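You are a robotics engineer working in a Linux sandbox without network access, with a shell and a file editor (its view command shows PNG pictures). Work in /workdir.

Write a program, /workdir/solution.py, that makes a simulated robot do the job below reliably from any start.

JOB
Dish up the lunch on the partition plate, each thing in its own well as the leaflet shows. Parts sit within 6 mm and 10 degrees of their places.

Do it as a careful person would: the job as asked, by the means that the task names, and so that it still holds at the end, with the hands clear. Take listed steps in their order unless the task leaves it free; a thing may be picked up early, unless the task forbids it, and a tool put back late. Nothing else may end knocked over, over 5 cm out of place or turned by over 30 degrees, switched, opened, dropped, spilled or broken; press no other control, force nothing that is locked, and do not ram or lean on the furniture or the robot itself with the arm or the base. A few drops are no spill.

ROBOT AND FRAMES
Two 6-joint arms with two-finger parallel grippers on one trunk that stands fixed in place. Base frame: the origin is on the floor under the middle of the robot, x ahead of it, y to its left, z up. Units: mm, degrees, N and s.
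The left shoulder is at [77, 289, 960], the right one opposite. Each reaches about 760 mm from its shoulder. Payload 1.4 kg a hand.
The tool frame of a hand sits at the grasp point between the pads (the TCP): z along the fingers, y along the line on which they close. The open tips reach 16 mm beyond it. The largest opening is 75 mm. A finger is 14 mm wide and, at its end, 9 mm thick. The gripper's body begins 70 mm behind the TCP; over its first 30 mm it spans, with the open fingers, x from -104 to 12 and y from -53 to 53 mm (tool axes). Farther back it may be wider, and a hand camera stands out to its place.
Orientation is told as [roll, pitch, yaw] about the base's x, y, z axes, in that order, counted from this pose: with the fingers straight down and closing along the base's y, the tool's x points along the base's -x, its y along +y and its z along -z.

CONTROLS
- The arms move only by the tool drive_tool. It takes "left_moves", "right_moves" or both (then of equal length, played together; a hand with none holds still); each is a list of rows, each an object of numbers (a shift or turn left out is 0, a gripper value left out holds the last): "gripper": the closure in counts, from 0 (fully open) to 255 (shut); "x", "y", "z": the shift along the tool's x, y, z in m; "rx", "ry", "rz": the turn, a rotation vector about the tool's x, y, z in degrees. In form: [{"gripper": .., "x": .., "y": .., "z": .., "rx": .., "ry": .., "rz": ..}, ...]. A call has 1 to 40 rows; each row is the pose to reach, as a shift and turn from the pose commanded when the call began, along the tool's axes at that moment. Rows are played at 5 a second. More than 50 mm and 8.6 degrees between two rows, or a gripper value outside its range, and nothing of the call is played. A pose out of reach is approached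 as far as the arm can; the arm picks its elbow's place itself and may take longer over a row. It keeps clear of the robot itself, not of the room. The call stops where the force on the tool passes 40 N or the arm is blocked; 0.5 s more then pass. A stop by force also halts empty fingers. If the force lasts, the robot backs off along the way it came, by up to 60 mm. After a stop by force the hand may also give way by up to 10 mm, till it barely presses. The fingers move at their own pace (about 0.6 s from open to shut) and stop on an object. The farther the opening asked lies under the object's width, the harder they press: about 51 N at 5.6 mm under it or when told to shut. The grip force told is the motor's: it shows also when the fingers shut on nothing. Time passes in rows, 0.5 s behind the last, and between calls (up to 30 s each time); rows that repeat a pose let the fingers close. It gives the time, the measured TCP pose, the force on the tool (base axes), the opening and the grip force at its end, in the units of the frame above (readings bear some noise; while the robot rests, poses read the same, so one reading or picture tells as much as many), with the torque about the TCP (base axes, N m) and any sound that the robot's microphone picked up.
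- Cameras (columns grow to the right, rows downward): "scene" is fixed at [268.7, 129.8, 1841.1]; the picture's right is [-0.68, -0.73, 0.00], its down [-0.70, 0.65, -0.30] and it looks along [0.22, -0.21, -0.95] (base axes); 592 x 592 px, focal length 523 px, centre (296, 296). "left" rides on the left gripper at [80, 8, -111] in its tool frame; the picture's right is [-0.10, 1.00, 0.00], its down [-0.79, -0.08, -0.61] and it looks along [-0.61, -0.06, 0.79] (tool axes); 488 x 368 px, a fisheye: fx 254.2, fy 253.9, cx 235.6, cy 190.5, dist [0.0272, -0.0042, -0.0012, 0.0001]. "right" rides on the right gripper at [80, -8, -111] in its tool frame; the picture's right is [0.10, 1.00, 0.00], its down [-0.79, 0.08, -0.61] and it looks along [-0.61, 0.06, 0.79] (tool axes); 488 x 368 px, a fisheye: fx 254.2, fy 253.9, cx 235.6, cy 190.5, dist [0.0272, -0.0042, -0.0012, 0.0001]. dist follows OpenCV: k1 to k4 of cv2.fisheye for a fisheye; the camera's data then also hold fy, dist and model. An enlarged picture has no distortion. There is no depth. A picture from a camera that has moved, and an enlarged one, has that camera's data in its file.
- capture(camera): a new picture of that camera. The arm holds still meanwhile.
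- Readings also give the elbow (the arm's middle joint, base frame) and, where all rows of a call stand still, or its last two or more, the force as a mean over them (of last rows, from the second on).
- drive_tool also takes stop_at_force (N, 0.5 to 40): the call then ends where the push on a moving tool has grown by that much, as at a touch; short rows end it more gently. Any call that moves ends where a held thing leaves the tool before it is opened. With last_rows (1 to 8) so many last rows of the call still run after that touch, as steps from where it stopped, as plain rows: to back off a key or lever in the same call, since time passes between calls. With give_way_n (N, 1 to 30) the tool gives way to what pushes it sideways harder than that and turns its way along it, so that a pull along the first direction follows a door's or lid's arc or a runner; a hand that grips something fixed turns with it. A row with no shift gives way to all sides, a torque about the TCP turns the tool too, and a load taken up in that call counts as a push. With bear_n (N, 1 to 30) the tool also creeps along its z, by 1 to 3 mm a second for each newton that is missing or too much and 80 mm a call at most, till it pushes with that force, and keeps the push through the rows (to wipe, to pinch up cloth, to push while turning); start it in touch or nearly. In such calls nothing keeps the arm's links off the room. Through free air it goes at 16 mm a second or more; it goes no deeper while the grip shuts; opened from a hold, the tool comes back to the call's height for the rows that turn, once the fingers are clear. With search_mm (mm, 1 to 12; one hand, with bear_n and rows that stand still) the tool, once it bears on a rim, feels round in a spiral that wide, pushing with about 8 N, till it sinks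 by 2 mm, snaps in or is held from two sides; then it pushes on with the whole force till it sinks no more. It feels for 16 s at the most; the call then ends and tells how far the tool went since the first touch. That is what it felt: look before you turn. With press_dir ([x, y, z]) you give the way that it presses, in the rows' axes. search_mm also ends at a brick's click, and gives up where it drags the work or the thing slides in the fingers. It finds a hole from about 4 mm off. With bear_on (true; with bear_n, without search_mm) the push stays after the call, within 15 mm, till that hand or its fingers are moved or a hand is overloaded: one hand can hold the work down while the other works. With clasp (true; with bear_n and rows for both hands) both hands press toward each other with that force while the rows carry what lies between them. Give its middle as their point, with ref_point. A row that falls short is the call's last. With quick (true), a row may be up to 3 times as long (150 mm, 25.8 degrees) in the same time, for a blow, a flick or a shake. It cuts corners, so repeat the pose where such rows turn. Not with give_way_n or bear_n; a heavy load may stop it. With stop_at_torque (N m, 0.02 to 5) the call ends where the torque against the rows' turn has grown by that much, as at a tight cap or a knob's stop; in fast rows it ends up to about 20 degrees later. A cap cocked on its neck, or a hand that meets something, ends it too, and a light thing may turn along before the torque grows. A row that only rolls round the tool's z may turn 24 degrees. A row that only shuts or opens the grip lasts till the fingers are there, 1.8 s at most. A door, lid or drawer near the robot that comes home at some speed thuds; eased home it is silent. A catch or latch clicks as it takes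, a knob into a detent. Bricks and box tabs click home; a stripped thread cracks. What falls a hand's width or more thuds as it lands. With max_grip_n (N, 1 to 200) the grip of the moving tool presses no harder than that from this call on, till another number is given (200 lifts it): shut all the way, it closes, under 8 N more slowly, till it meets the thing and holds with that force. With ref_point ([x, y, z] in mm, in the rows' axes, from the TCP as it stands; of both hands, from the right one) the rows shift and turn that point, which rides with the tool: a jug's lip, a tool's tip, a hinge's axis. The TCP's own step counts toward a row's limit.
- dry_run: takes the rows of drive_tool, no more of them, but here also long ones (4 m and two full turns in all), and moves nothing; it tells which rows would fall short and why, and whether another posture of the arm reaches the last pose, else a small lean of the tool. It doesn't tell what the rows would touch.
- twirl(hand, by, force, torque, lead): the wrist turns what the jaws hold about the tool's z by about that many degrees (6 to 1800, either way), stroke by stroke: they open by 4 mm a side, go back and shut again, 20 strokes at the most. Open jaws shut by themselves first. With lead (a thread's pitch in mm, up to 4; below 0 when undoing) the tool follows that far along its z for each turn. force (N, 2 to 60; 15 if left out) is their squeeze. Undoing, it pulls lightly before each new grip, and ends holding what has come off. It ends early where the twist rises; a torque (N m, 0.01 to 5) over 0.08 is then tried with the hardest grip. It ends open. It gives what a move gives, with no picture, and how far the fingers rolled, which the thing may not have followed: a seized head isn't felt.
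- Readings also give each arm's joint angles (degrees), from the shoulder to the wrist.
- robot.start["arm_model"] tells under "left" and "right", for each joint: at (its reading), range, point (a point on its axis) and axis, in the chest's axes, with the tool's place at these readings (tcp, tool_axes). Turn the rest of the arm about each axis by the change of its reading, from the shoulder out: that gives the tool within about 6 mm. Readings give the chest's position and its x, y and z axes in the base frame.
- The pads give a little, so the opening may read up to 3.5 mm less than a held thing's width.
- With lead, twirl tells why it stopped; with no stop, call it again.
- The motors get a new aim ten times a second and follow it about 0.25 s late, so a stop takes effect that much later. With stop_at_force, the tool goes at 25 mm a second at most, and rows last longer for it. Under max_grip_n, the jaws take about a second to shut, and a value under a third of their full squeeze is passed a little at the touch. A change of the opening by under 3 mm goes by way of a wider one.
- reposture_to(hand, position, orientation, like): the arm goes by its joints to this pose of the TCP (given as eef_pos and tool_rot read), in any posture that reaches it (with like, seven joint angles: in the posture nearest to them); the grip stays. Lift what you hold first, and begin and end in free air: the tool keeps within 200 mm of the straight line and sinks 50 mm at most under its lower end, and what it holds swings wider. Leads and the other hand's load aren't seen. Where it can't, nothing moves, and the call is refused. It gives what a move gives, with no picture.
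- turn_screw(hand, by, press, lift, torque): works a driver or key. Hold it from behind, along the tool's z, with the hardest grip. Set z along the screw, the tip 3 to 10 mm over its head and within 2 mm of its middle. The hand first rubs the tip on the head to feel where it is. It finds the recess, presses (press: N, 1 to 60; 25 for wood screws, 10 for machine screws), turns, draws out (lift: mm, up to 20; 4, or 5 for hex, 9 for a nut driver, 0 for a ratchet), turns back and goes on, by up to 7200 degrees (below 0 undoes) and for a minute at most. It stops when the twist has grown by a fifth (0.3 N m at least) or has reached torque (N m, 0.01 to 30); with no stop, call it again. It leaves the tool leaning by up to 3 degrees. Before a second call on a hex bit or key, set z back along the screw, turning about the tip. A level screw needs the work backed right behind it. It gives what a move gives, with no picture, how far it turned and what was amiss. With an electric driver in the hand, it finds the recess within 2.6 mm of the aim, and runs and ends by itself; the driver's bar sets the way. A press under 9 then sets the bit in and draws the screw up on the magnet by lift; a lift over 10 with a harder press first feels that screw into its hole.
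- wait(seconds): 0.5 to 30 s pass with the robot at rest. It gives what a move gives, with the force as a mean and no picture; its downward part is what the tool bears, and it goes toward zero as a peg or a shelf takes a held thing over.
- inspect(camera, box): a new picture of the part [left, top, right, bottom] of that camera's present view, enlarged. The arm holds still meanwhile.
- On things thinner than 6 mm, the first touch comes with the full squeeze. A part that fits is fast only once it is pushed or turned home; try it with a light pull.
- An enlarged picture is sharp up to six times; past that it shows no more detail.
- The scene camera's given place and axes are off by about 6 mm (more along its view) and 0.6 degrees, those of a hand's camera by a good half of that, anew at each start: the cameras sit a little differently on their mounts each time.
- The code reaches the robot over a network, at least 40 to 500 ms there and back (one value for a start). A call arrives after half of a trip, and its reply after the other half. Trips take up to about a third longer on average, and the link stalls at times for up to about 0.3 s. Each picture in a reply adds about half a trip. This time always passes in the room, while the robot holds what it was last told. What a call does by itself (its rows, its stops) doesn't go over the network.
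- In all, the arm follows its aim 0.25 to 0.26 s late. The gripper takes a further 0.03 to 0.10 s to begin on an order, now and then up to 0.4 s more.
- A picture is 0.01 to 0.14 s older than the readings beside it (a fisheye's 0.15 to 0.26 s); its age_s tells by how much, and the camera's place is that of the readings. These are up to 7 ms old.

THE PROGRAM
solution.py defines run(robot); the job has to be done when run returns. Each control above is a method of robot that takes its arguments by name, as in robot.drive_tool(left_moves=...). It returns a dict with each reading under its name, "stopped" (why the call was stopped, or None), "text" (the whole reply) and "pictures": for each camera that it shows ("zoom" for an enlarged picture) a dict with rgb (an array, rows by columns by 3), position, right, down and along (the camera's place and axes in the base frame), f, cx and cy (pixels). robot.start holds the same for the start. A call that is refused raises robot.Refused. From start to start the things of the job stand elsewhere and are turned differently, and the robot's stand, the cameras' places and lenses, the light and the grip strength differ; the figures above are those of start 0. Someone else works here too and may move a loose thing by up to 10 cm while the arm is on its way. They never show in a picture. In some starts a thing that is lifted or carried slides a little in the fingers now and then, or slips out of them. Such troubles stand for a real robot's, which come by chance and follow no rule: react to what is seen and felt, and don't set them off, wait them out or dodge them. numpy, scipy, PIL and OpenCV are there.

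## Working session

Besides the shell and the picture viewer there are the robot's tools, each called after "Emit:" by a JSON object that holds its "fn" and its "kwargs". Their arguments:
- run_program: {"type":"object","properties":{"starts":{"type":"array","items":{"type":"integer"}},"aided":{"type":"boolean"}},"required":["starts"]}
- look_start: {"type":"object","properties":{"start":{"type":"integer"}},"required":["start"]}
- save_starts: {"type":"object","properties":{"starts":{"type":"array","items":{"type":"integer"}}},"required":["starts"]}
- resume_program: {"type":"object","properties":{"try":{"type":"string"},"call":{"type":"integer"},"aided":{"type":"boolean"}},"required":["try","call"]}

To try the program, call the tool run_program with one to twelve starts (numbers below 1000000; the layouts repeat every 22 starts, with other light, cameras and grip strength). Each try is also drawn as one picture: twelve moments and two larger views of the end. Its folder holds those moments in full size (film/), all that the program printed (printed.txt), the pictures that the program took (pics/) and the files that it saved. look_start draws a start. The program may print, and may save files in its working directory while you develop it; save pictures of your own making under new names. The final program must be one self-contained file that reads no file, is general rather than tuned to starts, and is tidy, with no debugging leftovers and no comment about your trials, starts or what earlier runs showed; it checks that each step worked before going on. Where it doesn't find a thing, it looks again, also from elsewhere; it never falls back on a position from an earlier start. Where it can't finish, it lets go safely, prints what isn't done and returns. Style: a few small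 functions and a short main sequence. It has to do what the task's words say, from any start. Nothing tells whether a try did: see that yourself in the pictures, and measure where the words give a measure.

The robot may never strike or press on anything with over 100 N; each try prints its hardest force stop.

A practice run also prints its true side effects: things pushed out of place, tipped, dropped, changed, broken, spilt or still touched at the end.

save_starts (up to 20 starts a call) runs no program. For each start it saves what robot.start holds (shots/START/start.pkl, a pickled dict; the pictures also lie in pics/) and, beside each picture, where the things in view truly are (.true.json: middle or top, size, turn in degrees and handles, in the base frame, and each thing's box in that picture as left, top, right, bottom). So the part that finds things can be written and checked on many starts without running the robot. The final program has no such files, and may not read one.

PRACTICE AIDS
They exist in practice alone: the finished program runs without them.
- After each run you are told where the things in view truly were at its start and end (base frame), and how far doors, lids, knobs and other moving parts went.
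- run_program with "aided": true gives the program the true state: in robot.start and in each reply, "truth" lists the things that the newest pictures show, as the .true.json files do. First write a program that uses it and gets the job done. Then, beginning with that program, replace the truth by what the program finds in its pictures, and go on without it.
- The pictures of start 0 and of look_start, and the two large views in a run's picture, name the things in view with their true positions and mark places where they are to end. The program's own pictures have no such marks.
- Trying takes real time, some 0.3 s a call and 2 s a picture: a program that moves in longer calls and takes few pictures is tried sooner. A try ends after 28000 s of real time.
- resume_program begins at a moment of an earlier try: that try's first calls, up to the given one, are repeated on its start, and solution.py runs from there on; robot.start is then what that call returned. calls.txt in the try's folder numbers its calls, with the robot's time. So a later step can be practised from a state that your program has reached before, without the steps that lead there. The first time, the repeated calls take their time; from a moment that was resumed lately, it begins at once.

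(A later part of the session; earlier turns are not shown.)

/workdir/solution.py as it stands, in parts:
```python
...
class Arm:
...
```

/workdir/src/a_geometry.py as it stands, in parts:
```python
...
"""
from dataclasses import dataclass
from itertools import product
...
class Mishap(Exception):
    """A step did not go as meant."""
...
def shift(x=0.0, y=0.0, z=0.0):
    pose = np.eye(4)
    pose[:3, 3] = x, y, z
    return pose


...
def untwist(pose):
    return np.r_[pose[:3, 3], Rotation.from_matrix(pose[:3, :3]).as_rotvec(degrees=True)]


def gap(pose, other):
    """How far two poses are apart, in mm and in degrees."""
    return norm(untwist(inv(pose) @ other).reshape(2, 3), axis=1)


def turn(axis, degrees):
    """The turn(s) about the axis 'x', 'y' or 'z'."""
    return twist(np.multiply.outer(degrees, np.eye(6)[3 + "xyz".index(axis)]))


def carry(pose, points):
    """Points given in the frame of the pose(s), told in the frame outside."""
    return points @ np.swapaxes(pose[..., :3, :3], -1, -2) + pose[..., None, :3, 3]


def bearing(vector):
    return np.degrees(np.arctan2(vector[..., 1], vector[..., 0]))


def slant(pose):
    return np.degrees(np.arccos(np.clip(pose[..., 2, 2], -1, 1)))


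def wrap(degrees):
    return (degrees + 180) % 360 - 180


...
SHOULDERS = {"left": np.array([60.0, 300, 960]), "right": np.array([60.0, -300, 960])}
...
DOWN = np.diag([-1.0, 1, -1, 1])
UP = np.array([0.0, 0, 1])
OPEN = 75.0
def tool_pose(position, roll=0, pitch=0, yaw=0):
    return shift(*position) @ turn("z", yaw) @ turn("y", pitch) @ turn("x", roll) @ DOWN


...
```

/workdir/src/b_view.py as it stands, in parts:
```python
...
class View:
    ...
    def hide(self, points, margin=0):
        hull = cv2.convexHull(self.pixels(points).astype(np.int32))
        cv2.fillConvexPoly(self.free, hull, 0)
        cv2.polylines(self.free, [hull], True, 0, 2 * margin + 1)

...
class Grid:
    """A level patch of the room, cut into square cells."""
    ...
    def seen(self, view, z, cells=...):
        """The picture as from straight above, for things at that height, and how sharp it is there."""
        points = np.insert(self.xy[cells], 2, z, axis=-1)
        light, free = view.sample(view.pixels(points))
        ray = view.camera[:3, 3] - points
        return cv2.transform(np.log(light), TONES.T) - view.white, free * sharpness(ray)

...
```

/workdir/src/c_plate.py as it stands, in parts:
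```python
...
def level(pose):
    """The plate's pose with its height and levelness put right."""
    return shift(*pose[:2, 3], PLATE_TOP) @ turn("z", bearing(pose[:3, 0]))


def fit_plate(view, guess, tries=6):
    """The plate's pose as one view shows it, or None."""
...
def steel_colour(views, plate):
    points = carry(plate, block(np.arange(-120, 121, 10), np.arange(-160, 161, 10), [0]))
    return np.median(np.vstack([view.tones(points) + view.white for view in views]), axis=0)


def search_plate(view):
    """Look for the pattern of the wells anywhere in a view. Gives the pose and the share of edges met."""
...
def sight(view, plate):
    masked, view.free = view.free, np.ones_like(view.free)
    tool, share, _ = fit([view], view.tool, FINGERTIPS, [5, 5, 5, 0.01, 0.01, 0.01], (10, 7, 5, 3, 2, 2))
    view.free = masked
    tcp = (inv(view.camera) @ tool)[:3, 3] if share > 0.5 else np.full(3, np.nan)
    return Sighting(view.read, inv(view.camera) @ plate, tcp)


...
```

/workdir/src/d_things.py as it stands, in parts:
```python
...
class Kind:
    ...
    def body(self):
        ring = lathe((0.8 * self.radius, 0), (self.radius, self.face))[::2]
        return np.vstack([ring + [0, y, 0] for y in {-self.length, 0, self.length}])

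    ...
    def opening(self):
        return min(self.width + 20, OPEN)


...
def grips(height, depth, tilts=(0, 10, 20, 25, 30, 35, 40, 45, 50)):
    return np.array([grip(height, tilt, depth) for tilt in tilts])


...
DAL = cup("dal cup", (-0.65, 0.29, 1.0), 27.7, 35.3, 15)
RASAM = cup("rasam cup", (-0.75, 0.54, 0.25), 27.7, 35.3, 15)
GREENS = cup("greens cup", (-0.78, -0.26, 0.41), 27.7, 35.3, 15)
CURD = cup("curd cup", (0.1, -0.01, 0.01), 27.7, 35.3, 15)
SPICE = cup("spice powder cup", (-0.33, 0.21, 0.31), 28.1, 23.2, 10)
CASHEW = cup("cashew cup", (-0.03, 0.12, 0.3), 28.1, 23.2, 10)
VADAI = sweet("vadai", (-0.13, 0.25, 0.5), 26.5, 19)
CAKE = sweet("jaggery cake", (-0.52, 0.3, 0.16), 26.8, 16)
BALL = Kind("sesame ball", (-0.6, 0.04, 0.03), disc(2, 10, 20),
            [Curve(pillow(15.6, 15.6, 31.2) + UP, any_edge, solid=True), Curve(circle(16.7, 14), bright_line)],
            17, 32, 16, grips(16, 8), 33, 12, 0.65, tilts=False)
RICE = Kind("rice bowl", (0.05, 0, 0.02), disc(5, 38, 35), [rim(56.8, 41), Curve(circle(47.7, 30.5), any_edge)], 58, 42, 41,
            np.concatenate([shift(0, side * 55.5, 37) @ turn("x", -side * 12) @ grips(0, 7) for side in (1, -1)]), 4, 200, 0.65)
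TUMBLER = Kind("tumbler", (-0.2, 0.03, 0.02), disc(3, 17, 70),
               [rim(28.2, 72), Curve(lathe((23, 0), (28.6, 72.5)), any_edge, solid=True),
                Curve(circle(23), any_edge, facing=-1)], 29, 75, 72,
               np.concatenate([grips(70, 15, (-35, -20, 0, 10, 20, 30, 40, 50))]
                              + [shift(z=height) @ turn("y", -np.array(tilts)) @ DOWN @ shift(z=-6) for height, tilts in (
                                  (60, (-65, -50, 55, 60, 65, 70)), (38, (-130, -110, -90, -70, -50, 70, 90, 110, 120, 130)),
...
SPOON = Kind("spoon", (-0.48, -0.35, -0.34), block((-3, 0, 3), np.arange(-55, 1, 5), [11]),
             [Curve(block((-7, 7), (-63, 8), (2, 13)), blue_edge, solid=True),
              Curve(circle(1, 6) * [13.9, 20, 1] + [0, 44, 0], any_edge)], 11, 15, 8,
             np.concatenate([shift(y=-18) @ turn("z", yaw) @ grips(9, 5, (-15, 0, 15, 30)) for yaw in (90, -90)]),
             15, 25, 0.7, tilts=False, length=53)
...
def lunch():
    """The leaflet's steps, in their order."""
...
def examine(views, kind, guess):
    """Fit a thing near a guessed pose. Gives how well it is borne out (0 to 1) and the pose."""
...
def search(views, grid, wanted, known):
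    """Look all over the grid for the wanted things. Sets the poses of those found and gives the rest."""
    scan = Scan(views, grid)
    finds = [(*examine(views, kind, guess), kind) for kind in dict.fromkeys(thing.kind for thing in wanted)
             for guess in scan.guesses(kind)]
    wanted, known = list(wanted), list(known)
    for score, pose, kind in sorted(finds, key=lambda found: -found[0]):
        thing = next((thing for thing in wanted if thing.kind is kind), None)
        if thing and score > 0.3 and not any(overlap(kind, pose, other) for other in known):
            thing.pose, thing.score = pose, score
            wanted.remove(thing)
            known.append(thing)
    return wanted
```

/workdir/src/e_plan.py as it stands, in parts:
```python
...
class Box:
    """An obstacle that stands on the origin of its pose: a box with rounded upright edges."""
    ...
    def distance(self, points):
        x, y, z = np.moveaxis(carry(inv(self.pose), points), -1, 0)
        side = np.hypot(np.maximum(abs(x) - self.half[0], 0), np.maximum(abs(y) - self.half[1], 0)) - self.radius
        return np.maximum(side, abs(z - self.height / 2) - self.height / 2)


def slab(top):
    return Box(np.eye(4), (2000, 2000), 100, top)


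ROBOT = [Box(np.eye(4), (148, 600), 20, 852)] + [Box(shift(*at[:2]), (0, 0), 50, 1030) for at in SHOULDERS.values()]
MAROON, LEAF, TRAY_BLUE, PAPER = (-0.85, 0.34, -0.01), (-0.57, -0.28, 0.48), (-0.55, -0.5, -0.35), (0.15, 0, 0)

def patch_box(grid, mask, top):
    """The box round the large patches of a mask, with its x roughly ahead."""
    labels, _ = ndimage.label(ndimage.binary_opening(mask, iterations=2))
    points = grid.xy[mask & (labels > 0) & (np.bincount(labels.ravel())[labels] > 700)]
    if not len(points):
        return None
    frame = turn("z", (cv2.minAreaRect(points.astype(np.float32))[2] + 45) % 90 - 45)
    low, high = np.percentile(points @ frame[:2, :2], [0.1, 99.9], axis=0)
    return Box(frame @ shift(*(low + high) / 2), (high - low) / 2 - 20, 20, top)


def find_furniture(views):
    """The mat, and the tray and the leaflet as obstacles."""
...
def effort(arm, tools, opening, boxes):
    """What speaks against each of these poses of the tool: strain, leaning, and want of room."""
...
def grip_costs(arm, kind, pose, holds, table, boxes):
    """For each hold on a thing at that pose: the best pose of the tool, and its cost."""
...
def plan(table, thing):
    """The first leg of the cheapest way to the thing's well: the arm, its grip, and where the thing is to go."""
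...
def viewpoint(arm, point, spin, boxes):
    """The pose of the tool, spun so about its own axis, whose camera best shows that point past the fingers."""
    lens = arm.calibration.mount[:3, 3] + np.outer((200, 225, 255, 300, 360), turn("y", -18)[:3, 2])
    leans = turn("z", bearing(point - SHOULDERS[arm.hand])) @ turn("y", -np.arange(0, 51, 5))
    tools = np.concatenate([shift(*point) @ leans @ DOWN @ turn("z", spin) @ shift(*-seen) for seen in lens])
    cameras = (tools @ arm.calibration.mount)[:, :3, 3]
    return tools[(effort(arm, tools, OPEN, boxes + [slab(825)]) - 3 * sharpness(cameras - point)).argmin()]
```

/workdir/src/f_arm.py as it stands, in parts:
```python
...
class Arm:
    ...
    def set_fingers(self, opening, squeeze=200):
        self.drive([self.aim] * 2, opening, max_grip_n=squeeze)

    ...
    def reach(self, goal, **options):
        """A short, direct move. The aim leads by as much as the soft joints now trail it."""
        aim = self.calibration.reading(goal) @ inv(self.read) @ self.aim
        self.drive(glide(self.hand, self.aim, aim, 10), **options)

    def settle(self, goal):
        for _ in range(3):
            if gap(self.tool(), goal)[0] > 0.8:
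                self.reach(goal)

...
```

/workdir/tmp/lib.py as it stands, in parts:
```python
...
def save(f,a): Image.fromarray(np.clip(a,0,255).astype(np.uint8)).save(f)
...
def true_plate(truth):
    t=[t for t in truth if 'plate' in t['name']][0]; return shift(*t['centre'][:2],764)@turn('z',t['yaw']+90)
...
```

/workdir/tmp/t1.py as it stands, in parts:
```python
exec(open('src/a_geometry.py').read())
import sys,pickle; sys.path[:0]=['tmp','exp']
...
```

View /workdir/tmp/a.png

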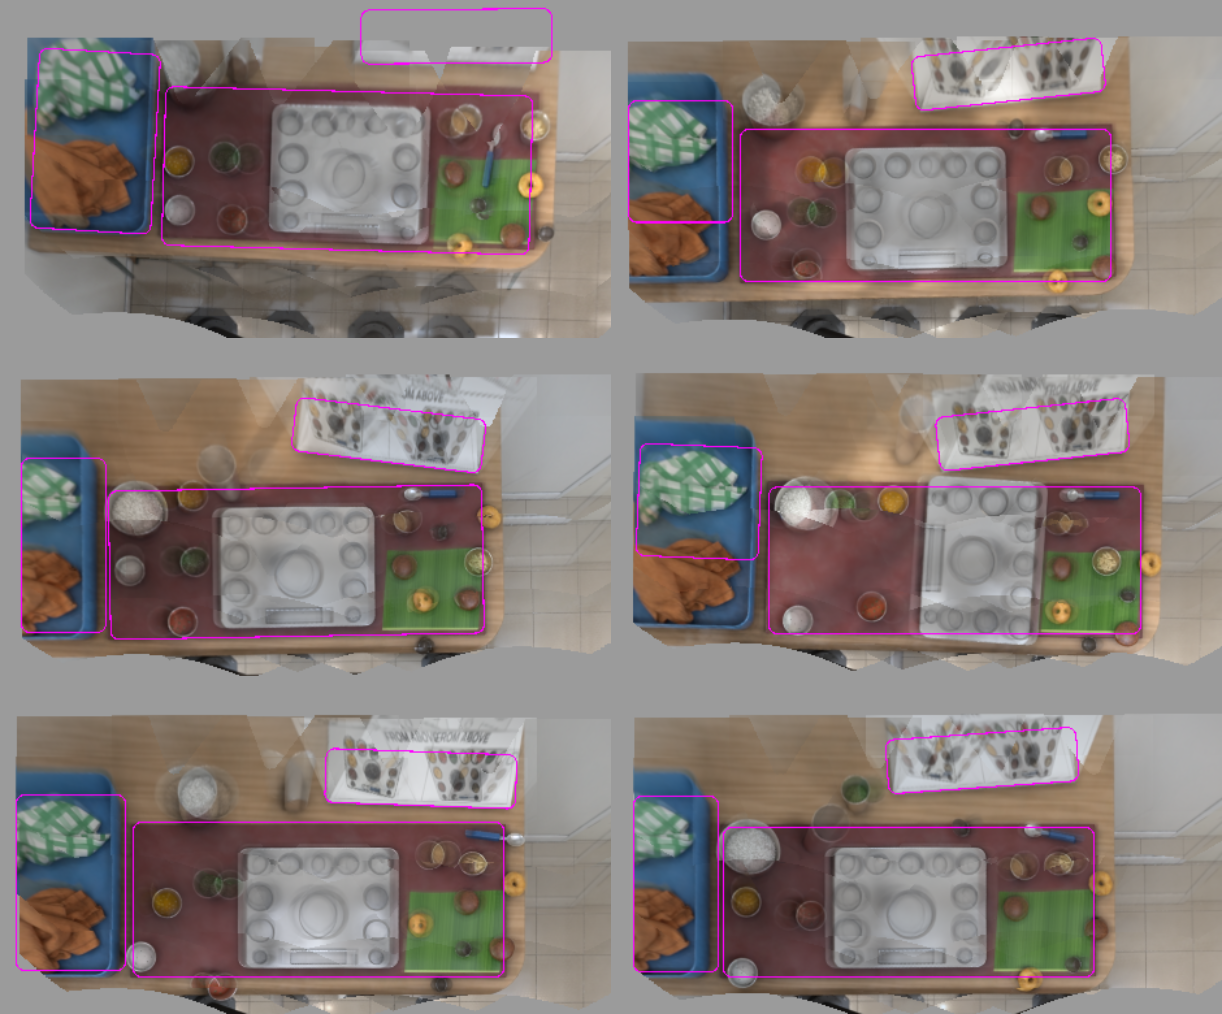

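```bash
cd /workdir; cat > src/g_table.py <<'E'


# ---------------------------------------------------------------- keeping track of the table

class Table:
    """What is known of the plate, the things and the furniture, and the arms that work among them."""

    def __init__(self, robot):
        self.arms, self.things = [Arm(robot, hand) for hand in SHOULDERS], lunch()
        self.plate = self.mat = None
        self.furniture = [slab(835)]

    def boxes(self, but=None, things_only=False):
        held = [but] + [arm.thing for arm in self.arms]
        boxes = [Box(thing.pose, (0, thing.kind.length), thing.kind.radius, thing.kind.height)
                 for thing in self.things if thing.pose is not None and thing not in held]
        if things_only:
            return boxes
        return boxes + self.furniture + ROBOT + ([self.plate_box()] if self.plate is not None else [])

    def plate_box(self):
        return Box(self.plate @ shift(z=-106.5), PLATE_HALF - 18, 18, 100)

    def on_plate(self, pose):
        return self.plate_box().distance(np.array([[*pose[:2, 3], TABLE_TOP]]))[0] < 0

    def floor(self, kind, pose):
        """How low the fingertips may go beside a thing at that pose."""
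        return self.plate[2, 3] + 1.5 if self.on_plate(pose) else min(MAT_TOP + 1.5, kind.middle(pose)[2] - 4)

    def park(self, arm):
        pose = tool_pose((250, arm.side * 390, 960))
        if gap(arm.tool(), pose)[0] > 60:
            arm.travel(pose, self.boxes())

    def travel(self, arm, goal, opening=None):
        for other in self.arms:
            if other is not arm:
                self.park(other)
        arm.travel(goal, self.boxes(), opening)

    def view_from(self, arm, pose):
        self.travel(arm, pose, OPEN)
        return arm.view()

    def look_at(self, point, spins=(-40, 40), arm=None):
        arm = arm or min(self.arms, key=lambda arm: norm(point - arm.tool()[:3, 3]) / 4 + norm(point - SHOULDERS[arm.hand]))
        return [self.view_from(arm, viewpoint(arm, point, spin, self.boxes())) for spin in spins]

    def sweep(self, offset=0):
        """Pictures of all the table. Each offset gives other viewpoints."""
        far = 540 if self.plate is None else self.plate[0, 3] + 150
        spots = [(280, 350, 0), (400, 350, 0), (far, 350, 30), (far, 120, 30), (400, 120, 0), (280, 120, 0)]
        return [(arm, self.view_from(arm, tool_pose((x - offset, arm.side * (y + offset), 905), 0, -tilt, arm.side * offset)))
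                for arm in self.arms for x, y, tilt in spots]

    def masked(self, view):
        """The view without the things that hide parts of the plate."""
        view = copy(view)
        view.free = view.free.copy()
        for thing in self.things:
            if thing.pose is not None and norm(thing.middle() - view.camera[:3, 3]) < 450:
                view.hide(carry(thing.pose, thing.kind.body()), 2)
        return view

    def refit_plate(self, views):
        """Correct the plate's pose by these views, if they bear it out."""
        pose, share, count = fit([self.masked(view) for view in views], self.plate, PLATE_CURVES, [10, 10, 5, 0.3, 0.3, 2])
        if share < 0.5 or count < 60:
            return False
        self.move_plate(pose)
        return True

    def move_plate(self, pose):
        for thing in self.things:
            if thing.placed:
                thing.pose = pose @ inv(self.plate) @ thing.pose
        self.plate = pose

    def find_plate(self, arm):
        """Look from one place after another till the plate is in sight. Gives the view and the plate's pose in it."""
        for x, y in (380, 60), (420, 160), (330, 120), (440, 0), (400, 260):
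            view = self.view_from(arm, tool_pose((x, arm.side * y, 930), 0, -10, -arm.side * 10))
            pose, _ = search_plate(view)
            if pose is not None:
                return view, pose
        raise Mishap("the plate is not in sight")

    def calibrate(self, arm):
        """See the plate from many postures, to learn how the arm and its camera truly stand."""
        view, pose = self.find_plate(arm)
        plate, views = level(pose), [view]
        arm.sightings.append(sight(view, pose))
        plate = calibrate([arm], plate)
        middle, ahead = plate[:3, 3], turn("z", bearing(plate[:3, 3] - SHOULDERS[arm.hand]))
        for x, y, z, tilt, yaw in ((-40, 0, 110, 0, 70), (-60, 60, 100, 15, 35), (-30, 0, 110, 0, 0), (-40, 0, 110, 0, -70),
                                   (-60, -60, 100, 15, -35), (20, 0, 90, 40, 0), (-100, 0, 130, 25, 0)):
            view = self.view_from(arm, shift(*middle) @ ahead @ tool_pose((x, y, z), 0, -tilt, yaw))
            pose, _ = fit_plate(view, plate)
            if pose is not None:
                views.append(view)
                arm.sightings.append(sight(view, pose))
                plate = calibrate([arm], plate)
        for view in views:
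            view.place(arm.calibration)
        arm.white[:] = steel_colour(views, plate)
        self.plate = plate

    def survey(self):
        for arm in self.arms:
            self.calibrate(arm)
        self.plate = calibrate(self.arms, self.plate)
        sweep = self.sweep()
        for arm, view in sweep:
            pose, _ = fit_plate(view, self.plate, 1)
            if pose is not None:
                arm.sightings.append(sight(view, pose))
        self.plate = calibrate(self.arms, self.plate)
        for arm, view in sweep:
            view.place(arm.calibration)
        views = [view for _, view in sweep]
        self.mat, furniture = find_furniture(views)
        self.furniture = furniture + [slab(MAT_TOP - 6.5)]
        self.search(views, self.things)

    def search(self, views, wanted, around=None):
        """Search the table, or a part of it, for these things. Gives those not found."""
        middle, half = self.mat.pose[:2, 3], self.mat.half + 20
        low, high = middle - half - (70, 70), middle + half + (200, 70)
        if around is not None:
            low, high = np.maximum(low, around[:2] - 230), np.minimum(high, around[:2] + 230)
        known = [thing for thing in self.things if thing.pose is not None and thing not in wanted]
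        return search(views, Grid(low, high), wanted, known) if wanted else []

    def update(self, views, thing):
        """Find the thing and its neighbours anew in these views. Tells whether the thing was seen."""
        around, unsure = thing.middle(), []
        if self.on_plate(thing.pose) and self.refit_plate(views):
            self.plate = self.plate
        for other in self.things:
            if other is thing or other.pose is not None and not other.placed and norm(other.middle() - around) < 170:
                score, pose = examine(views, other.kind, other.pose)
                if score > 0.55:
                    other.pose = pose
                else:
                    unsure.append(other)
        return thing not in self.search(views, unsure, around)

    def locate(self, thing):
        """Look closely at where the thing was last seen; if it isn't there, look round, then all over the table."""
        for offset in None, 0, 30, -30:
            if thing.pose is not None:
                for spins in (-40, 40), (70, 0, -70), (-40, 40):
                    before = thing.middle()
                    if self.update(self.look_at(before, spins), thing) and norm(thing.middle() - before) < 25:
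                        return
            if offset is not None or thing.pose is None:
                thing.pose = None
                self.search([view for _, view in self.sweep(offset or 0)], [thing])
        raise Mishap("it is not to be found")

    def in_place(self, thing):
        off = inv(self.plate @ thing.well) @ thing.pose
        turned = abs(bearing(off[:3, 0])) if thing.kind is SPOON else 0
        return norm(thing.kind.middle(off)[:2]) < 5.2 and abs(off[2, 3]) < 5 and max(slant(off), turned) < 8
E
cat > src/h_job.py <<'E'


# ---------------------------------------------------------------- picking and placing

def backed(tool, distance):
    """The tool moved up by that much, in the plane between its fingers."""
    way = UP - tool[2, 1] * tool[:3, 1]
    return shift(*way * distance / way[2]) @ tool


def check_hold(arm, view):
    """See how the held thing sits between the fingers."""
    thing, guess = arm.thing, view.tool @ inv(arm.hold)
    if abs(arm.opening - thing.kind.width) > max(6, 0.12 * thing.kind.width):
        raise Mishap("the fingers do not hold it")
    leeway = [6, 6, 4, 3, 0.01, 6] if thing.kind is SPOON else [6, 6, 6, 8, 8, 0.01] if thing.kind.tilts else [6, 6, 6, .01, .01, .01]
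    pose, share, _ = fit([view], guess, thing.kind.curves, leeway)
    thing.pose = pose if share > 0.5 * thing.kind.clarity else guess
    arm.hold = inv(thing.pose) @ view.tool


def pick(table, arm, thing, tool):
    kind = thing.kind
    rise = carry(thing.pose, kind.body())[:, 2].max() - tool[2, 3] + 32
    view = table.view_from(arm, backed(tool, rise))
    pose, share, _ = fit([view], thing.pose, kind.curves, [8, 8, 1.5, 0.5, 0.5, 3 if kind is SPOON else 0.01])
    if share < 0.5 * kind.clarity or gap(pose, thing.pose)[0] > 6:
        raise Mishap("it is not where it was")
    tool, thing.pose = pose @ inv(thing.pose) @ tool, pose
    arm.set_fingers(kind.opening())
    arm.settle(backed(tool, rise - 6))
    arm.reach(backed(tool, 5), stop_at_force=25)
    arm.reach(tool, stop_at_force=25)
    arm.set_fingers(0, kind.squeeze)
    arm.thing, arm.hold = thing, inv(thing.pose) @ arm.tool()
    arm.reach(backed(arm.tool(), 25))
    check_hold(arm, arm.view())


def put(table, arm, place):
    """Set the held thing down at that place of the plate's frame."""
    thing, kind = arm.thing, arm.thing.kind
    for _ in range(4):
        (tool,), (cost,) = grip_costs(arm, kind, table.plate @ place, arm.hold[None], table, table.boxes())
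        if cost > 80:
            raise Mishap("its place is out of reach with this grip")
        target = inv(table.plate) @ tool @ inv(arm.hold)
        table.travel(arm, shift(z=50) @ tool)
        for rise in 16, 4:
            view = arm.view()
            check_hold(arm, view)
            if not table.refit_plate([view]) and rise == 16:
                raise Mishap("the plate is not where it was")
            goal = table.plate @ target @ arm.hold
            if (gap(goal, tool) > (12, 10)).any():
                break
            arm.reach(shift(z=rise) @ goal, stop_at_force=25)
        else:
            arm.reach(shift(z=0.3) @ goal, stop_at_force=25)
            return let_go(arm, table.plate @ place @ turn("z", bearing((inv(place) @ target)[:3, 0])))
    raise Mishap("it does not keep still in the fingers")


def let_go(arm, pose):
    thing, width = arm.thing, arm.opening
    arm.thing, thing.pose = None, pose
    arm.set_fingers(min(width + 9, OPEN))
    arm.reach(backed(arm.tool(), carry(pose, thing.kind.body())[:, 2].max() - arm.tool()[2, 3] + 30))


def recover(table):
    """After a mishap: set down what a hand still holds, and back off upward."""
    for arm in table.arms:
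        if arm.thing and arm.opening < arm.thing.kind.width - 6:
            arm.thing = None
        if arm.thing:
            let_go(arm, arm.tool() @ inv(arm.hold))
        if arm.tool()[2, 3] < 860:
            arm.reach(backed(arm.tool(), 30))


def serve(table, thing):
    """Bring one thing to its well. Tells whether it is seen to sit there."""
    for _ in range(8):
        try:
            table.locate(thing)
            thing.placed = table.in_place(thing)
            if thing.placed:
                return True
            arm, tool, place = plan(table, thing)
            pick(table, arm, thing, tool)
            put(table, arm, place)
        except Mishap as mishap:
            print(f"{thing.kind.name}: {mishap}")
            recover(table)
    return False


def run(robot):
    table = Table(robot)
    table.survey()
    for thing in table.things:
        serve(table, thing)
    for arm in table.arms:
        table.park(arm)
    for thing in table.things:
        if not thing.placed:
            print(f"Not done: the {thing.kind.name} is not in its well.")
E
python3 - <<'E'
def sub(f,a,b):
    s=open(f).read(); assert s.count(a)==1,(f,a,s.count(a)); open(f,'w').write(s.replace(a,b))
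sub('src/a_geometry.py','from dataclasses import','from copy import copy\nfrom dataclasses import')
sub('src/e_plan.py','(-0.55, -0.5, -0.35)','(-0.6, -0.37, -0.26)')
sub('src/e_plan.py','iterations=2))','iterations=1))')
sub('src/e_plan.py','> 700)]','> 300)]')
sub('src/d_things.py','thing.pose, thing.score = pose, score','thing.pose = pose')
sub('src/d_things.py','shift(0, side * 55.5, 37) @ turn("x", -side * 12) @ grips(0, 7)','shift(0, side * 55.5, 38) @ turn("x", -side * 12) @ grips(0, 6)')
E
cat > exp/dev.py <<'E'


# ================================================================ development only
import pickle, time, traceback
np.set_printoptions(suppress=True, precision=1, linewidth=200)
LOG, NAMES = [], {'dal c':'dal cup','rasam':'rasam cup','green':'greens cup','curd ':'curd cup','small':'tumbler','rice ':'rice bowl','spice':'spice powder cup','cashe':'cashew cup','vadai':'vadai','jagge':'jaggery cake','sesam':'sesame ball','blue-':'spoon'}
class S: table=None; stage=''; truth=None; calls=0; clock=0
class Proxy:
    def __init__(s, robot): s.robot, s.start, s.Refused = robot, robot.start, robot.Refused; S.truth = robot.start.get('truth')
    def snap(s):
        T = S.table
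        return dict(stage=S.stage, call=S.calls, plate=None if T is None else T.plate, things=[] if T is None else [(t.kind.name, t.pose, t.placed) for t in T.things],
                    holds={} if T is None else {a.hand: (a.thing.kind.name, a.hold) for a in T.arms if a.thing})
    def drive_tool(s, **kw):
        r = s.robot.drive_tool(**kw); S.calls += 1; S.clock = r['clock']
        odd = [l for l in r['text'].split('\n') if l and not l.startswith(('left_', 'right_', 'chest', 'clock', 'truth'))]
        if odd: print('      !!', S.calls, S.stage, str(odd)[:400])
        LOG.append(dict(s.snap(), kw=kw, r={k: v for k, v in r.items() if k not in ('pictures',)}))
        return r
    def capture(s, camera):
        r = s.robot.capture(camera=camera); S.calls += 1; S.truth = r.get('truth', S.truth)
        LOG.append(dict(s.snap(), hand=camera, pic=r['pictures'][camera], r={k: v for k, v in r.items() if k not in ('pictures', 'truth')}, truth=r.get('truth')))
        return r
def true_of(thing):
    if not S.truth or thing.pose is None: return ''
    P = [t for t in S.truth if 'plate' in t['name']]; C = [t for t in S.truth if NAMES.get(t['name'][:5]) == thing.kind.name]
    if not P or not C: return ''
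    W = S.table.plate @ inv(shift(*P[0]['centre'][:2], 764) @ turn('z', P[0]['yaw'] + 90))
    d = [thing.middle() - carry(W, np.array([t['centre']]))[0] for t in C]; i = np.argmin(norm(d, axis=1))
    return f"err {d[i]} true tilt {C[i]['tilt']}"
def show(thing): return 'None' if thing.pose is None else f"{thing.middle()} tilt {slant(thing.pose):.0f} {true_of(thing)}"
def traced(owner, name, after):
    f = owner[name] if isinstance(owner, dict) else getattr(owner, name)
    def g(*a, **k):
        old, S.stage = S.stage, S.stage + '/' + name
        try:
            r = f(*a, **k); after(r, *a); return r
        finally: S.stage = old
    owner.__setitem__(name, g) if isinstance(owner, dict) else setattr(owner, name, g)
def say(*a): print(f'[{S.calls} {S.clock:.0f}s]', *a)
def angles(T): return Rotation.from_matrix((T @ DOWN)[:3, :3]).as_euler('xyz', degrees=True)
G = globals()
traced(Table, '__init__', lambda r, t, robot: setattr(S, 'table', t))
traced(Table, 'survey', lambda r, t: [say('plate', untwist(t.plate), [(a.hand, len(a.sightings), a.calibration.offsets) for a in t.arms])] + [print('   ', x.kind.name, show(x)) for x in t.things])
traced(Table, 'locate', lambda r, t, x: say('located', x.kind.name, show(x), 'off', x.kind.middle(inv(t.plate @ x.well) @ x.pose) - UP * x.kind.height / 2 if t.on_plate(x.pose) else ''))
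traced(Table, 'sweep', lambda r, *a: say('sweep'))
traced(Table, 'refit_plate', lambda r, *a: r or say('plate refit failed'))
traced(G, 'plan', lambda r, t, x: say('  plan', r[0].hand, r[1][:3, 3], angles(r[1]), 'well' if r[2] is x.well else f'rest {r[2][:3, 3]} {bearing(r[2][:3, 2]):.0f}'))
traced(G, 'pick', lambda r, *a: None)
traced(G, 'put', lambda r, *a: None)
traced(G, 'let_go', lambda r, a, p: None)
traced(G, 'check_hold', lambda r, a, v: say('  hold', a.opening, carry(inv(a.hold), UP[None] * a.thing.kind.height / 2)[0], show(a.thing)))
_run = run
def run(robot):
    t0 = time.time()
    try: _run(Proxy(robot))
    except Exception: print(traceback.format_exc())
    T = S.table
    pickle.dump(dict(log=LOG, start={k: v for k, v in robot.start.items()}, cal={a.hand: dict(a.calibration.__dict__) for a in T.arms}, white={a.hand: a.white for a in T.arms},
                     furniture=[b.__dict__ for b in T.furniture], mat=T.mat and T.mat.__dict__), open('log.pkl', 'wb'))
    say('end, real %.0fs cpu %.0fs' % (time.time() - t0, time.process_time()))
    print('\n' * 3000)
E
cat > build.sh <<'E'
#!/bin/sh
# ./build.sh        -> final solution.py ;  ./build.sh dev [extra.py] -> with logging
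cd /workdir; cat src/*.py > solution.py
if [ "$1" = dev ]; then cat exp/dev.py $2 >> solution.py; fi
python3 -c "import ast;ast.parse(open('solution.py').read())" && wc -l solution.py
E
chmod +x build.sh; ./build.sh dev
cat > tmp/t23.py <<'E'
# planner feasibility on true layouts
exec(open('tmp/lib.py').read())
from types import SimpleNamespace as NS
KN={'dal':DAL,'rasam':RASAM,'greens':GREENS,'curd':CURD,'tumbler':TUMBLER,'rice':RICE,'spice':SPICE,'cashew':CASHEW,'vadai':VADAI,'cake':CAKE,'ball':BALL,'spoon':SPOON}
def angles(T): return Rotation.from_matrix((T @ DOWN)[:3, :3]).as_euler('xyz', degrees=True).round().astype(int)
def world(s):
    st=pickle.load(open(f'shots/{s}/start.pkl','rb')); T=Table(NS(start=st)); TR={}
    for c in ['scene','left','right']:
        for t in json.load(open(f'shots/{s}/pics/000_{c}.true.json'))['things']: TR[(t['name'],tuple(t['centre']))]=t
    TR=list(TR.values()); T.plate=true_plate(TR); px,py=T.plate[:2,3]
    if s in(1,9): px,py=390,(70 if s==1 else -30)
    mat=np.array([px+20,py]); T.furniture=[slab(743.5),Box(shift(px+60,py+450+140),(190,120),20,798),Box(shift(px+235,py-220,740)@turn('y',15)@shift(60,0,-30),(40,200),20,360)]
    for t in TR:
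        if 'plate' in t['name']: continue
        k=KN[NAMES[t['name'][:5]]]; x=[x for x in T.things if x.kind is k and x.pose is None][0]; c=np.array(t['centre'])
        if t['tilt']>60: R=turn('z',t['yaw']+(90 if abs(wrap(t['yaw']+90))<90 else -90) if s else -43+43)@turn('y',86)
        elif t['tilt']:
            d=(c[:2]-mat)/[175,430]; R=turn('z',(0 if d[0]>0 else 180) if abs(d[0])>abs(d[1]) else (90 if d[1]>0 else -90))@turn('y',t['tilt'])
        else: R=turn('z',t['yaw']+90)
        x.pose=shift(*c)@R@shift(z=-k.height/2)
    return T
if __name__=='__main__':
  for s in map(int,sys.argv[1:]):
    T=world(s); out=[]; t0=time.time()
    for x in T.things:
        o=x.kind.name[:5]
        for leg in range(4):
            try: arm,tool,place=plan(T,x)
            except Mishap as m: o+=' FAIL'; break
            hold=inv(x.pose)@tool; B=T.boxes(but=x); c0=effort(arm,tool[None],x.kind.opening(),B)[0]
            (t2,),(c,)=grip_costs(arm,x.kind,T.plate@place,hold[None],T,B)
            if c0+c>7 or place is not x.well or leg: o+=f" {arm.hand[0]}{angles(tool)}{c0:.0f}>{angles(t2)}{c:.0f}"
            x.pose=T.plate@place
            if place is x.well: break
        x.pose=T.plate@x.well
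        if len(o)>5: out.append(o)
    print(s,'%.0fs'%(time.time()-t0),'\n    '.join(out))
E
export OMP_NUM_THREADS=1; python3 tmp/t23.py 0 1 2 3 4 5 6 7 8 9 > tmp/o1.txt & python3 tmp/t23.py 10 11 12 13 14 15 16 17 18 19 > tmp/o2.txt; wait; cat tmp/o1.txt tmp/o2.txt
```

```text
1294 solution.py
0 6s curd  l[  0   0 -93]0>[   0    0 -130]0 r[  0 -45   0]0>[  0 -45  50]1
    tumbl FAIL
1 2s 
2 5s tumbl l[  0 -34  -6]2>[  0 -34 -75]1 r[  0  26 -75]0>[  0 -60 -50]0
3 6s tumbl l[-12 -33  17]3>[   0  -34 -120]0 l[   0   31 -120]0>[  0 -55 -50]0
4 3s vadai r[  0 -50  80]1>[  0 -50  40]7
5 6s rasam FAIL
    tumbl l[  0 -34  21]1>[   0  -34 -105]1 l[   0   31 -105]0>[  0 -55 -50]0
6 5s rasam r[-15 -34 150]19>[  0 -50  90]0
    tumbl l[-12 -33   9]2>[   0  -34 -120]0 r[  0 -51  60]1>[  0  35 -90]0
7 3s sesam r[ 0  0 -1]1>[  0   0 110]0 l[  0   0 -40]0>[0 0 0]1
8 3s 
9 3s sesam r[ 0  0 14]1>[ 0  0 28]0 l[   0  -30 -132]0>[  0 -30 -62]1
10 5s tumbl l[ 46 -26 -62]8>[  0 -34 -75]0 r[  0  36 -75]1>[  0 -50  60]0
    vadai r[  0 -50  77]1>[  0 -50  40]7
11 3s sesam r[  0 -35  88]5>[  0 -35 130]4
12 3s 
13 2s 
14 2s 
15 3s rasam FAIL
16 3s 
17 2s spoon FAIL
18 5s tumbl l[  0 -34  -2]2>[   0  -34 -105]1 l[   0   26 -105]0>[  0 -60 -50]0
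    vadai r[  0 -23  90]0>[  0   0 130]0 l[  0   0 -30]0>[0 0 0]0
19 5s curd  FAIL
    tumbl l[  0 -34  12]1>[  0 -34 -90]1 r[  0 -51  90]1>[  0  35 -90]0
```

```bash
cd /workdir; python3 - <<'E'
from PIL import Image
import numpy as np
ims=[np.array(Image.open(f'shots/{s}/pics/000_scene.png').convert('RGB').resize((700,700))) for s in (5,15,19,6)]
Image.fromarray(np.vstack([np.hstack(ims[:2]),np.hstack(ims[2:])])).save('tmp/a.png')
E
cat exp/e4.py; grep -v '^$' runs/009_start0/printed.txt | head -30 | cut -c1-250
```

```text
def run(robot):
    np.set_printoptions(suppress=True,linewidth=200,precision=1)
    for h,s in (('right',-1),('left',1)):
        a=Arm(robot,h); a.r=robot.wait(seconds=.5)
        a.move(pose([300,s*230,900],[0,0,0]))
        def show(tag,r,G): print(h[0],tag,r['clock'],np.array(r[h+'_eef_pos'])-G[:3,3],r[h+'_joint angles'],r[h+'_contact_force'],r[h+'_torque'],r['stopped'])
        for step in (40,15):
            for G in (pose([461,s*76,867],[0,0,-s*29]),pose([300,s*130,900],[0,0,0]),pose([535,s*275,874],[0,-5,0]),pose([300,s*130,900],[0,0,0])):
                print(ik(h,G))
                show('move',a.move(G,step=step),G)
                for i in range(3):
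                    a.r=robot.wait(seconds=.5); show('  wait',a.r,G)
        a.move(pose([250,s*380,960],[0,0,0]))
        break
    print('\n'*3000)
(array([29.2, 61.5, 37.5, 81. ,  0. , -0.2]), np.float64(505.26978241164153))
r move 5.4 [33.4 17.  -2.2] [29.0, 61.6, 0.0, 36.8, 72.8, 90.2, 0.4] [-2.9, -1.1, -1.5] [0.18, -0.29, 0.02] None
r   wait 6.7 [59.  30.7 -2.3] [29.0, 61.7, 0.0, 36.8, 65.8, 90.2, 0.4] [-4.3, -3.2, -2.3] [0.3, -0.53, -0.06] None
r   wait 7.8 [60.2 31.5 -2.5] [29.0, 61.7, 0.0, 36.8, 65.5, 90.2, 0.4] [-3.9, -1.3, -2.1] [0.3, -0.56, 0.02] None
r   wait 9.0 [61.3 32.  -1.2] [29.0, 61.8, 0.0, 36.6, 65.5, 90.2, 0.4] [-4.9, -1.6, -1.6] [0.29, -0.53, -0.01] None
(array([ 30.9,  15.3, 105.5,  59.1,   0. , -30.9]), np.float64(359.4779438550446))
r move 11.7 [-0.1 -2.  48.8] [30.7, 17.2, 0.0, 92.6, 74.7, 90.2, 30.4] [1.6, 1.5, 0.0] [-0.03, -0.02, -0.01] stopped in row 7 (right hand): the arm was blocked; the commanded pose is now the measured one
r   wait 12.8 [-3.  -3.6 49.5] [30.7, 17.2, 0.0, 92.7, 75.5, 90.1, 30.5] [0.7, 0.9, -0.3] [-0.05, 0.0, -0.02] None
r   wait 14.0 [-4.  -4.2 48.8] [30.7, 17.2, 0.0, 92.9, 75.5, 90.1, 30.5] [1.9, 0.7, 0.2] [-0.02, 0.02, 0.01] None
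r   wait 15.2 [-4.1 -4.2 48.8] [30.7, 17.2, 0.0, 93.0, 75.5, 90.1, 30.5] [1.0, 0.8, 0.4] [-0.03, 0.0, -0.01] None
(array([ 2.8, 59.4, 39.2, 76.4, -0.2, -2.8]), np.float64(503.6826113082159))
r move 17.5 [24.6  5.   0. ] [3.1, 59.3, 0.0, 39.1, 70.7, 89.8, 2.9] [-2.3, 0.0, -0.8] [-0.02, -0.24, 0.02] None
r   wait 18.7 [53.   6.1  0.6] [3.1, 59.5, 0.0, 39.1, 64.0, 89.8, 2.9] [-4.6, -0.1, -1.1] [0.01, -0.49, -0.02] None
r   wait 19.9 [53.7  6.3  0.4] [3.1, 59.5, 0.0, 39.1, 63.8, 89.8, 2.9] [-4.4, -0.4, -1.1] [0.03, -0.49, -0.01] None
r   wait 21.1 [55.   6.3  1.9] [3.1, 59.5, 0.0, 38.8, 63.7, 89.8, 2.9] [-4.2, -0.1, -1.0] [0.04, -0.47, -0.01] None
(array([ 30.9,  15.3, 105.5,  59.1,   0. , -30.9]), np.float64(359.4779438550446))
r move 24.1 [-26.9   5.7  56.6] [31.4, 15.1, 0.0, 94.9, 76.9, 84.3, 30.8] [0.1, -0.7, 0.0] [-0.03, 0.03, -0.02] stopped in row 9 (right hand): the arm was blocked; the commanded pose is now the measured one
r   wait 25.3 [-26.7   5.8  56.4] [31.4, 15.1, 0.0, 94.9, 76.9, 84.3, 30.8] [0.7, -0.2, 0.2] [-0.02, 0.02, 0.01] None
r   wait 26.5 [-26.9   5.7  56.3] [31.4, 15.2, 0.0, 94.9, 76.9, 84.3, 30.8] [0.3, 0.0, 0.2] [-0.01, 0.03, -0.02] None
r   wait 27.8 [-28.    5.   55.3] [31.4, 15.2, 0.0, 95.2, 76.9, 84.3, 30.8] [-0.7, 0.5, 0.2] [-0.02, 0.0, -0.03] None
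(array([29.2, 61.5, 37.5, 81. ,  0. , -0.2]), np.float64(505.26978241164153))
r move 31.5 [45.4 28.7 -3.4] [29.4, 61.5, 0.0, 37.3, 68.6, 89.8, 0.6] [-3.4, -2.4, -2.2] [0.26, -0.42, -0.01] None
r   wait 32.7 [55.3 34.1 -4.3] [29.4, 61.7, 0.0, 37.3, 65.8, 89.7, 0.6] [-4.2, -2.0, -2.1] [0.36, -0.49, 0.01] None
r   wait 33.8 [56.2 34.8 -2.7] [29.4, 61.7, 0.0, 37.0, 65.8, 89.7, 0.6] [-4.3, -1.9, -2.2] [0.32, -0.52, -0.04] None
r   wait 35.0 [56.2 34.9 -2.7] [29.4, 61.7, 0.0, 37.0, 65.8, 89.7, 0.6] [-4.3, -2.0, -1.9] [0.28, -0.5, 0.01] None
(array([ 30.9,  15.3, 105.5,  59.1,   0. , -30.9]), np.float64(359.4779438550446))
r move 39.0 [-23.  -14.8  54.6] [30.7, 16.5, 0.0, 93.8, 79.8, 89.9, 30.3] [1.9, 0.1, -1.0] [0.12, -0.17, 0.01] None
r   wait 40.1 [-23.7 -15.5  53.8] [30.7, 16.5, 0.0, 94.1, 79.8, 89.9, 30.3] [0.6, 0.1, -0.4] [0.08, -0.16, -0.03] None
r   wait 41.3 [-23.8 -15.5  53.8] [30.7, 16.5, 0.0, 94.1, 79.8, 89.9, 30.3] [0.6, 0.8, -0.9] [0.07, -0.15, 0.0] None
r   wait 42.5 [-23.8 -15.5  53.8] [30.7, 16.5, 0.0, 94.1, 79.8, 89.9, 30.3] [0.5, 0.8, 0.0] [0.1, -0.16, 0.03] None
```

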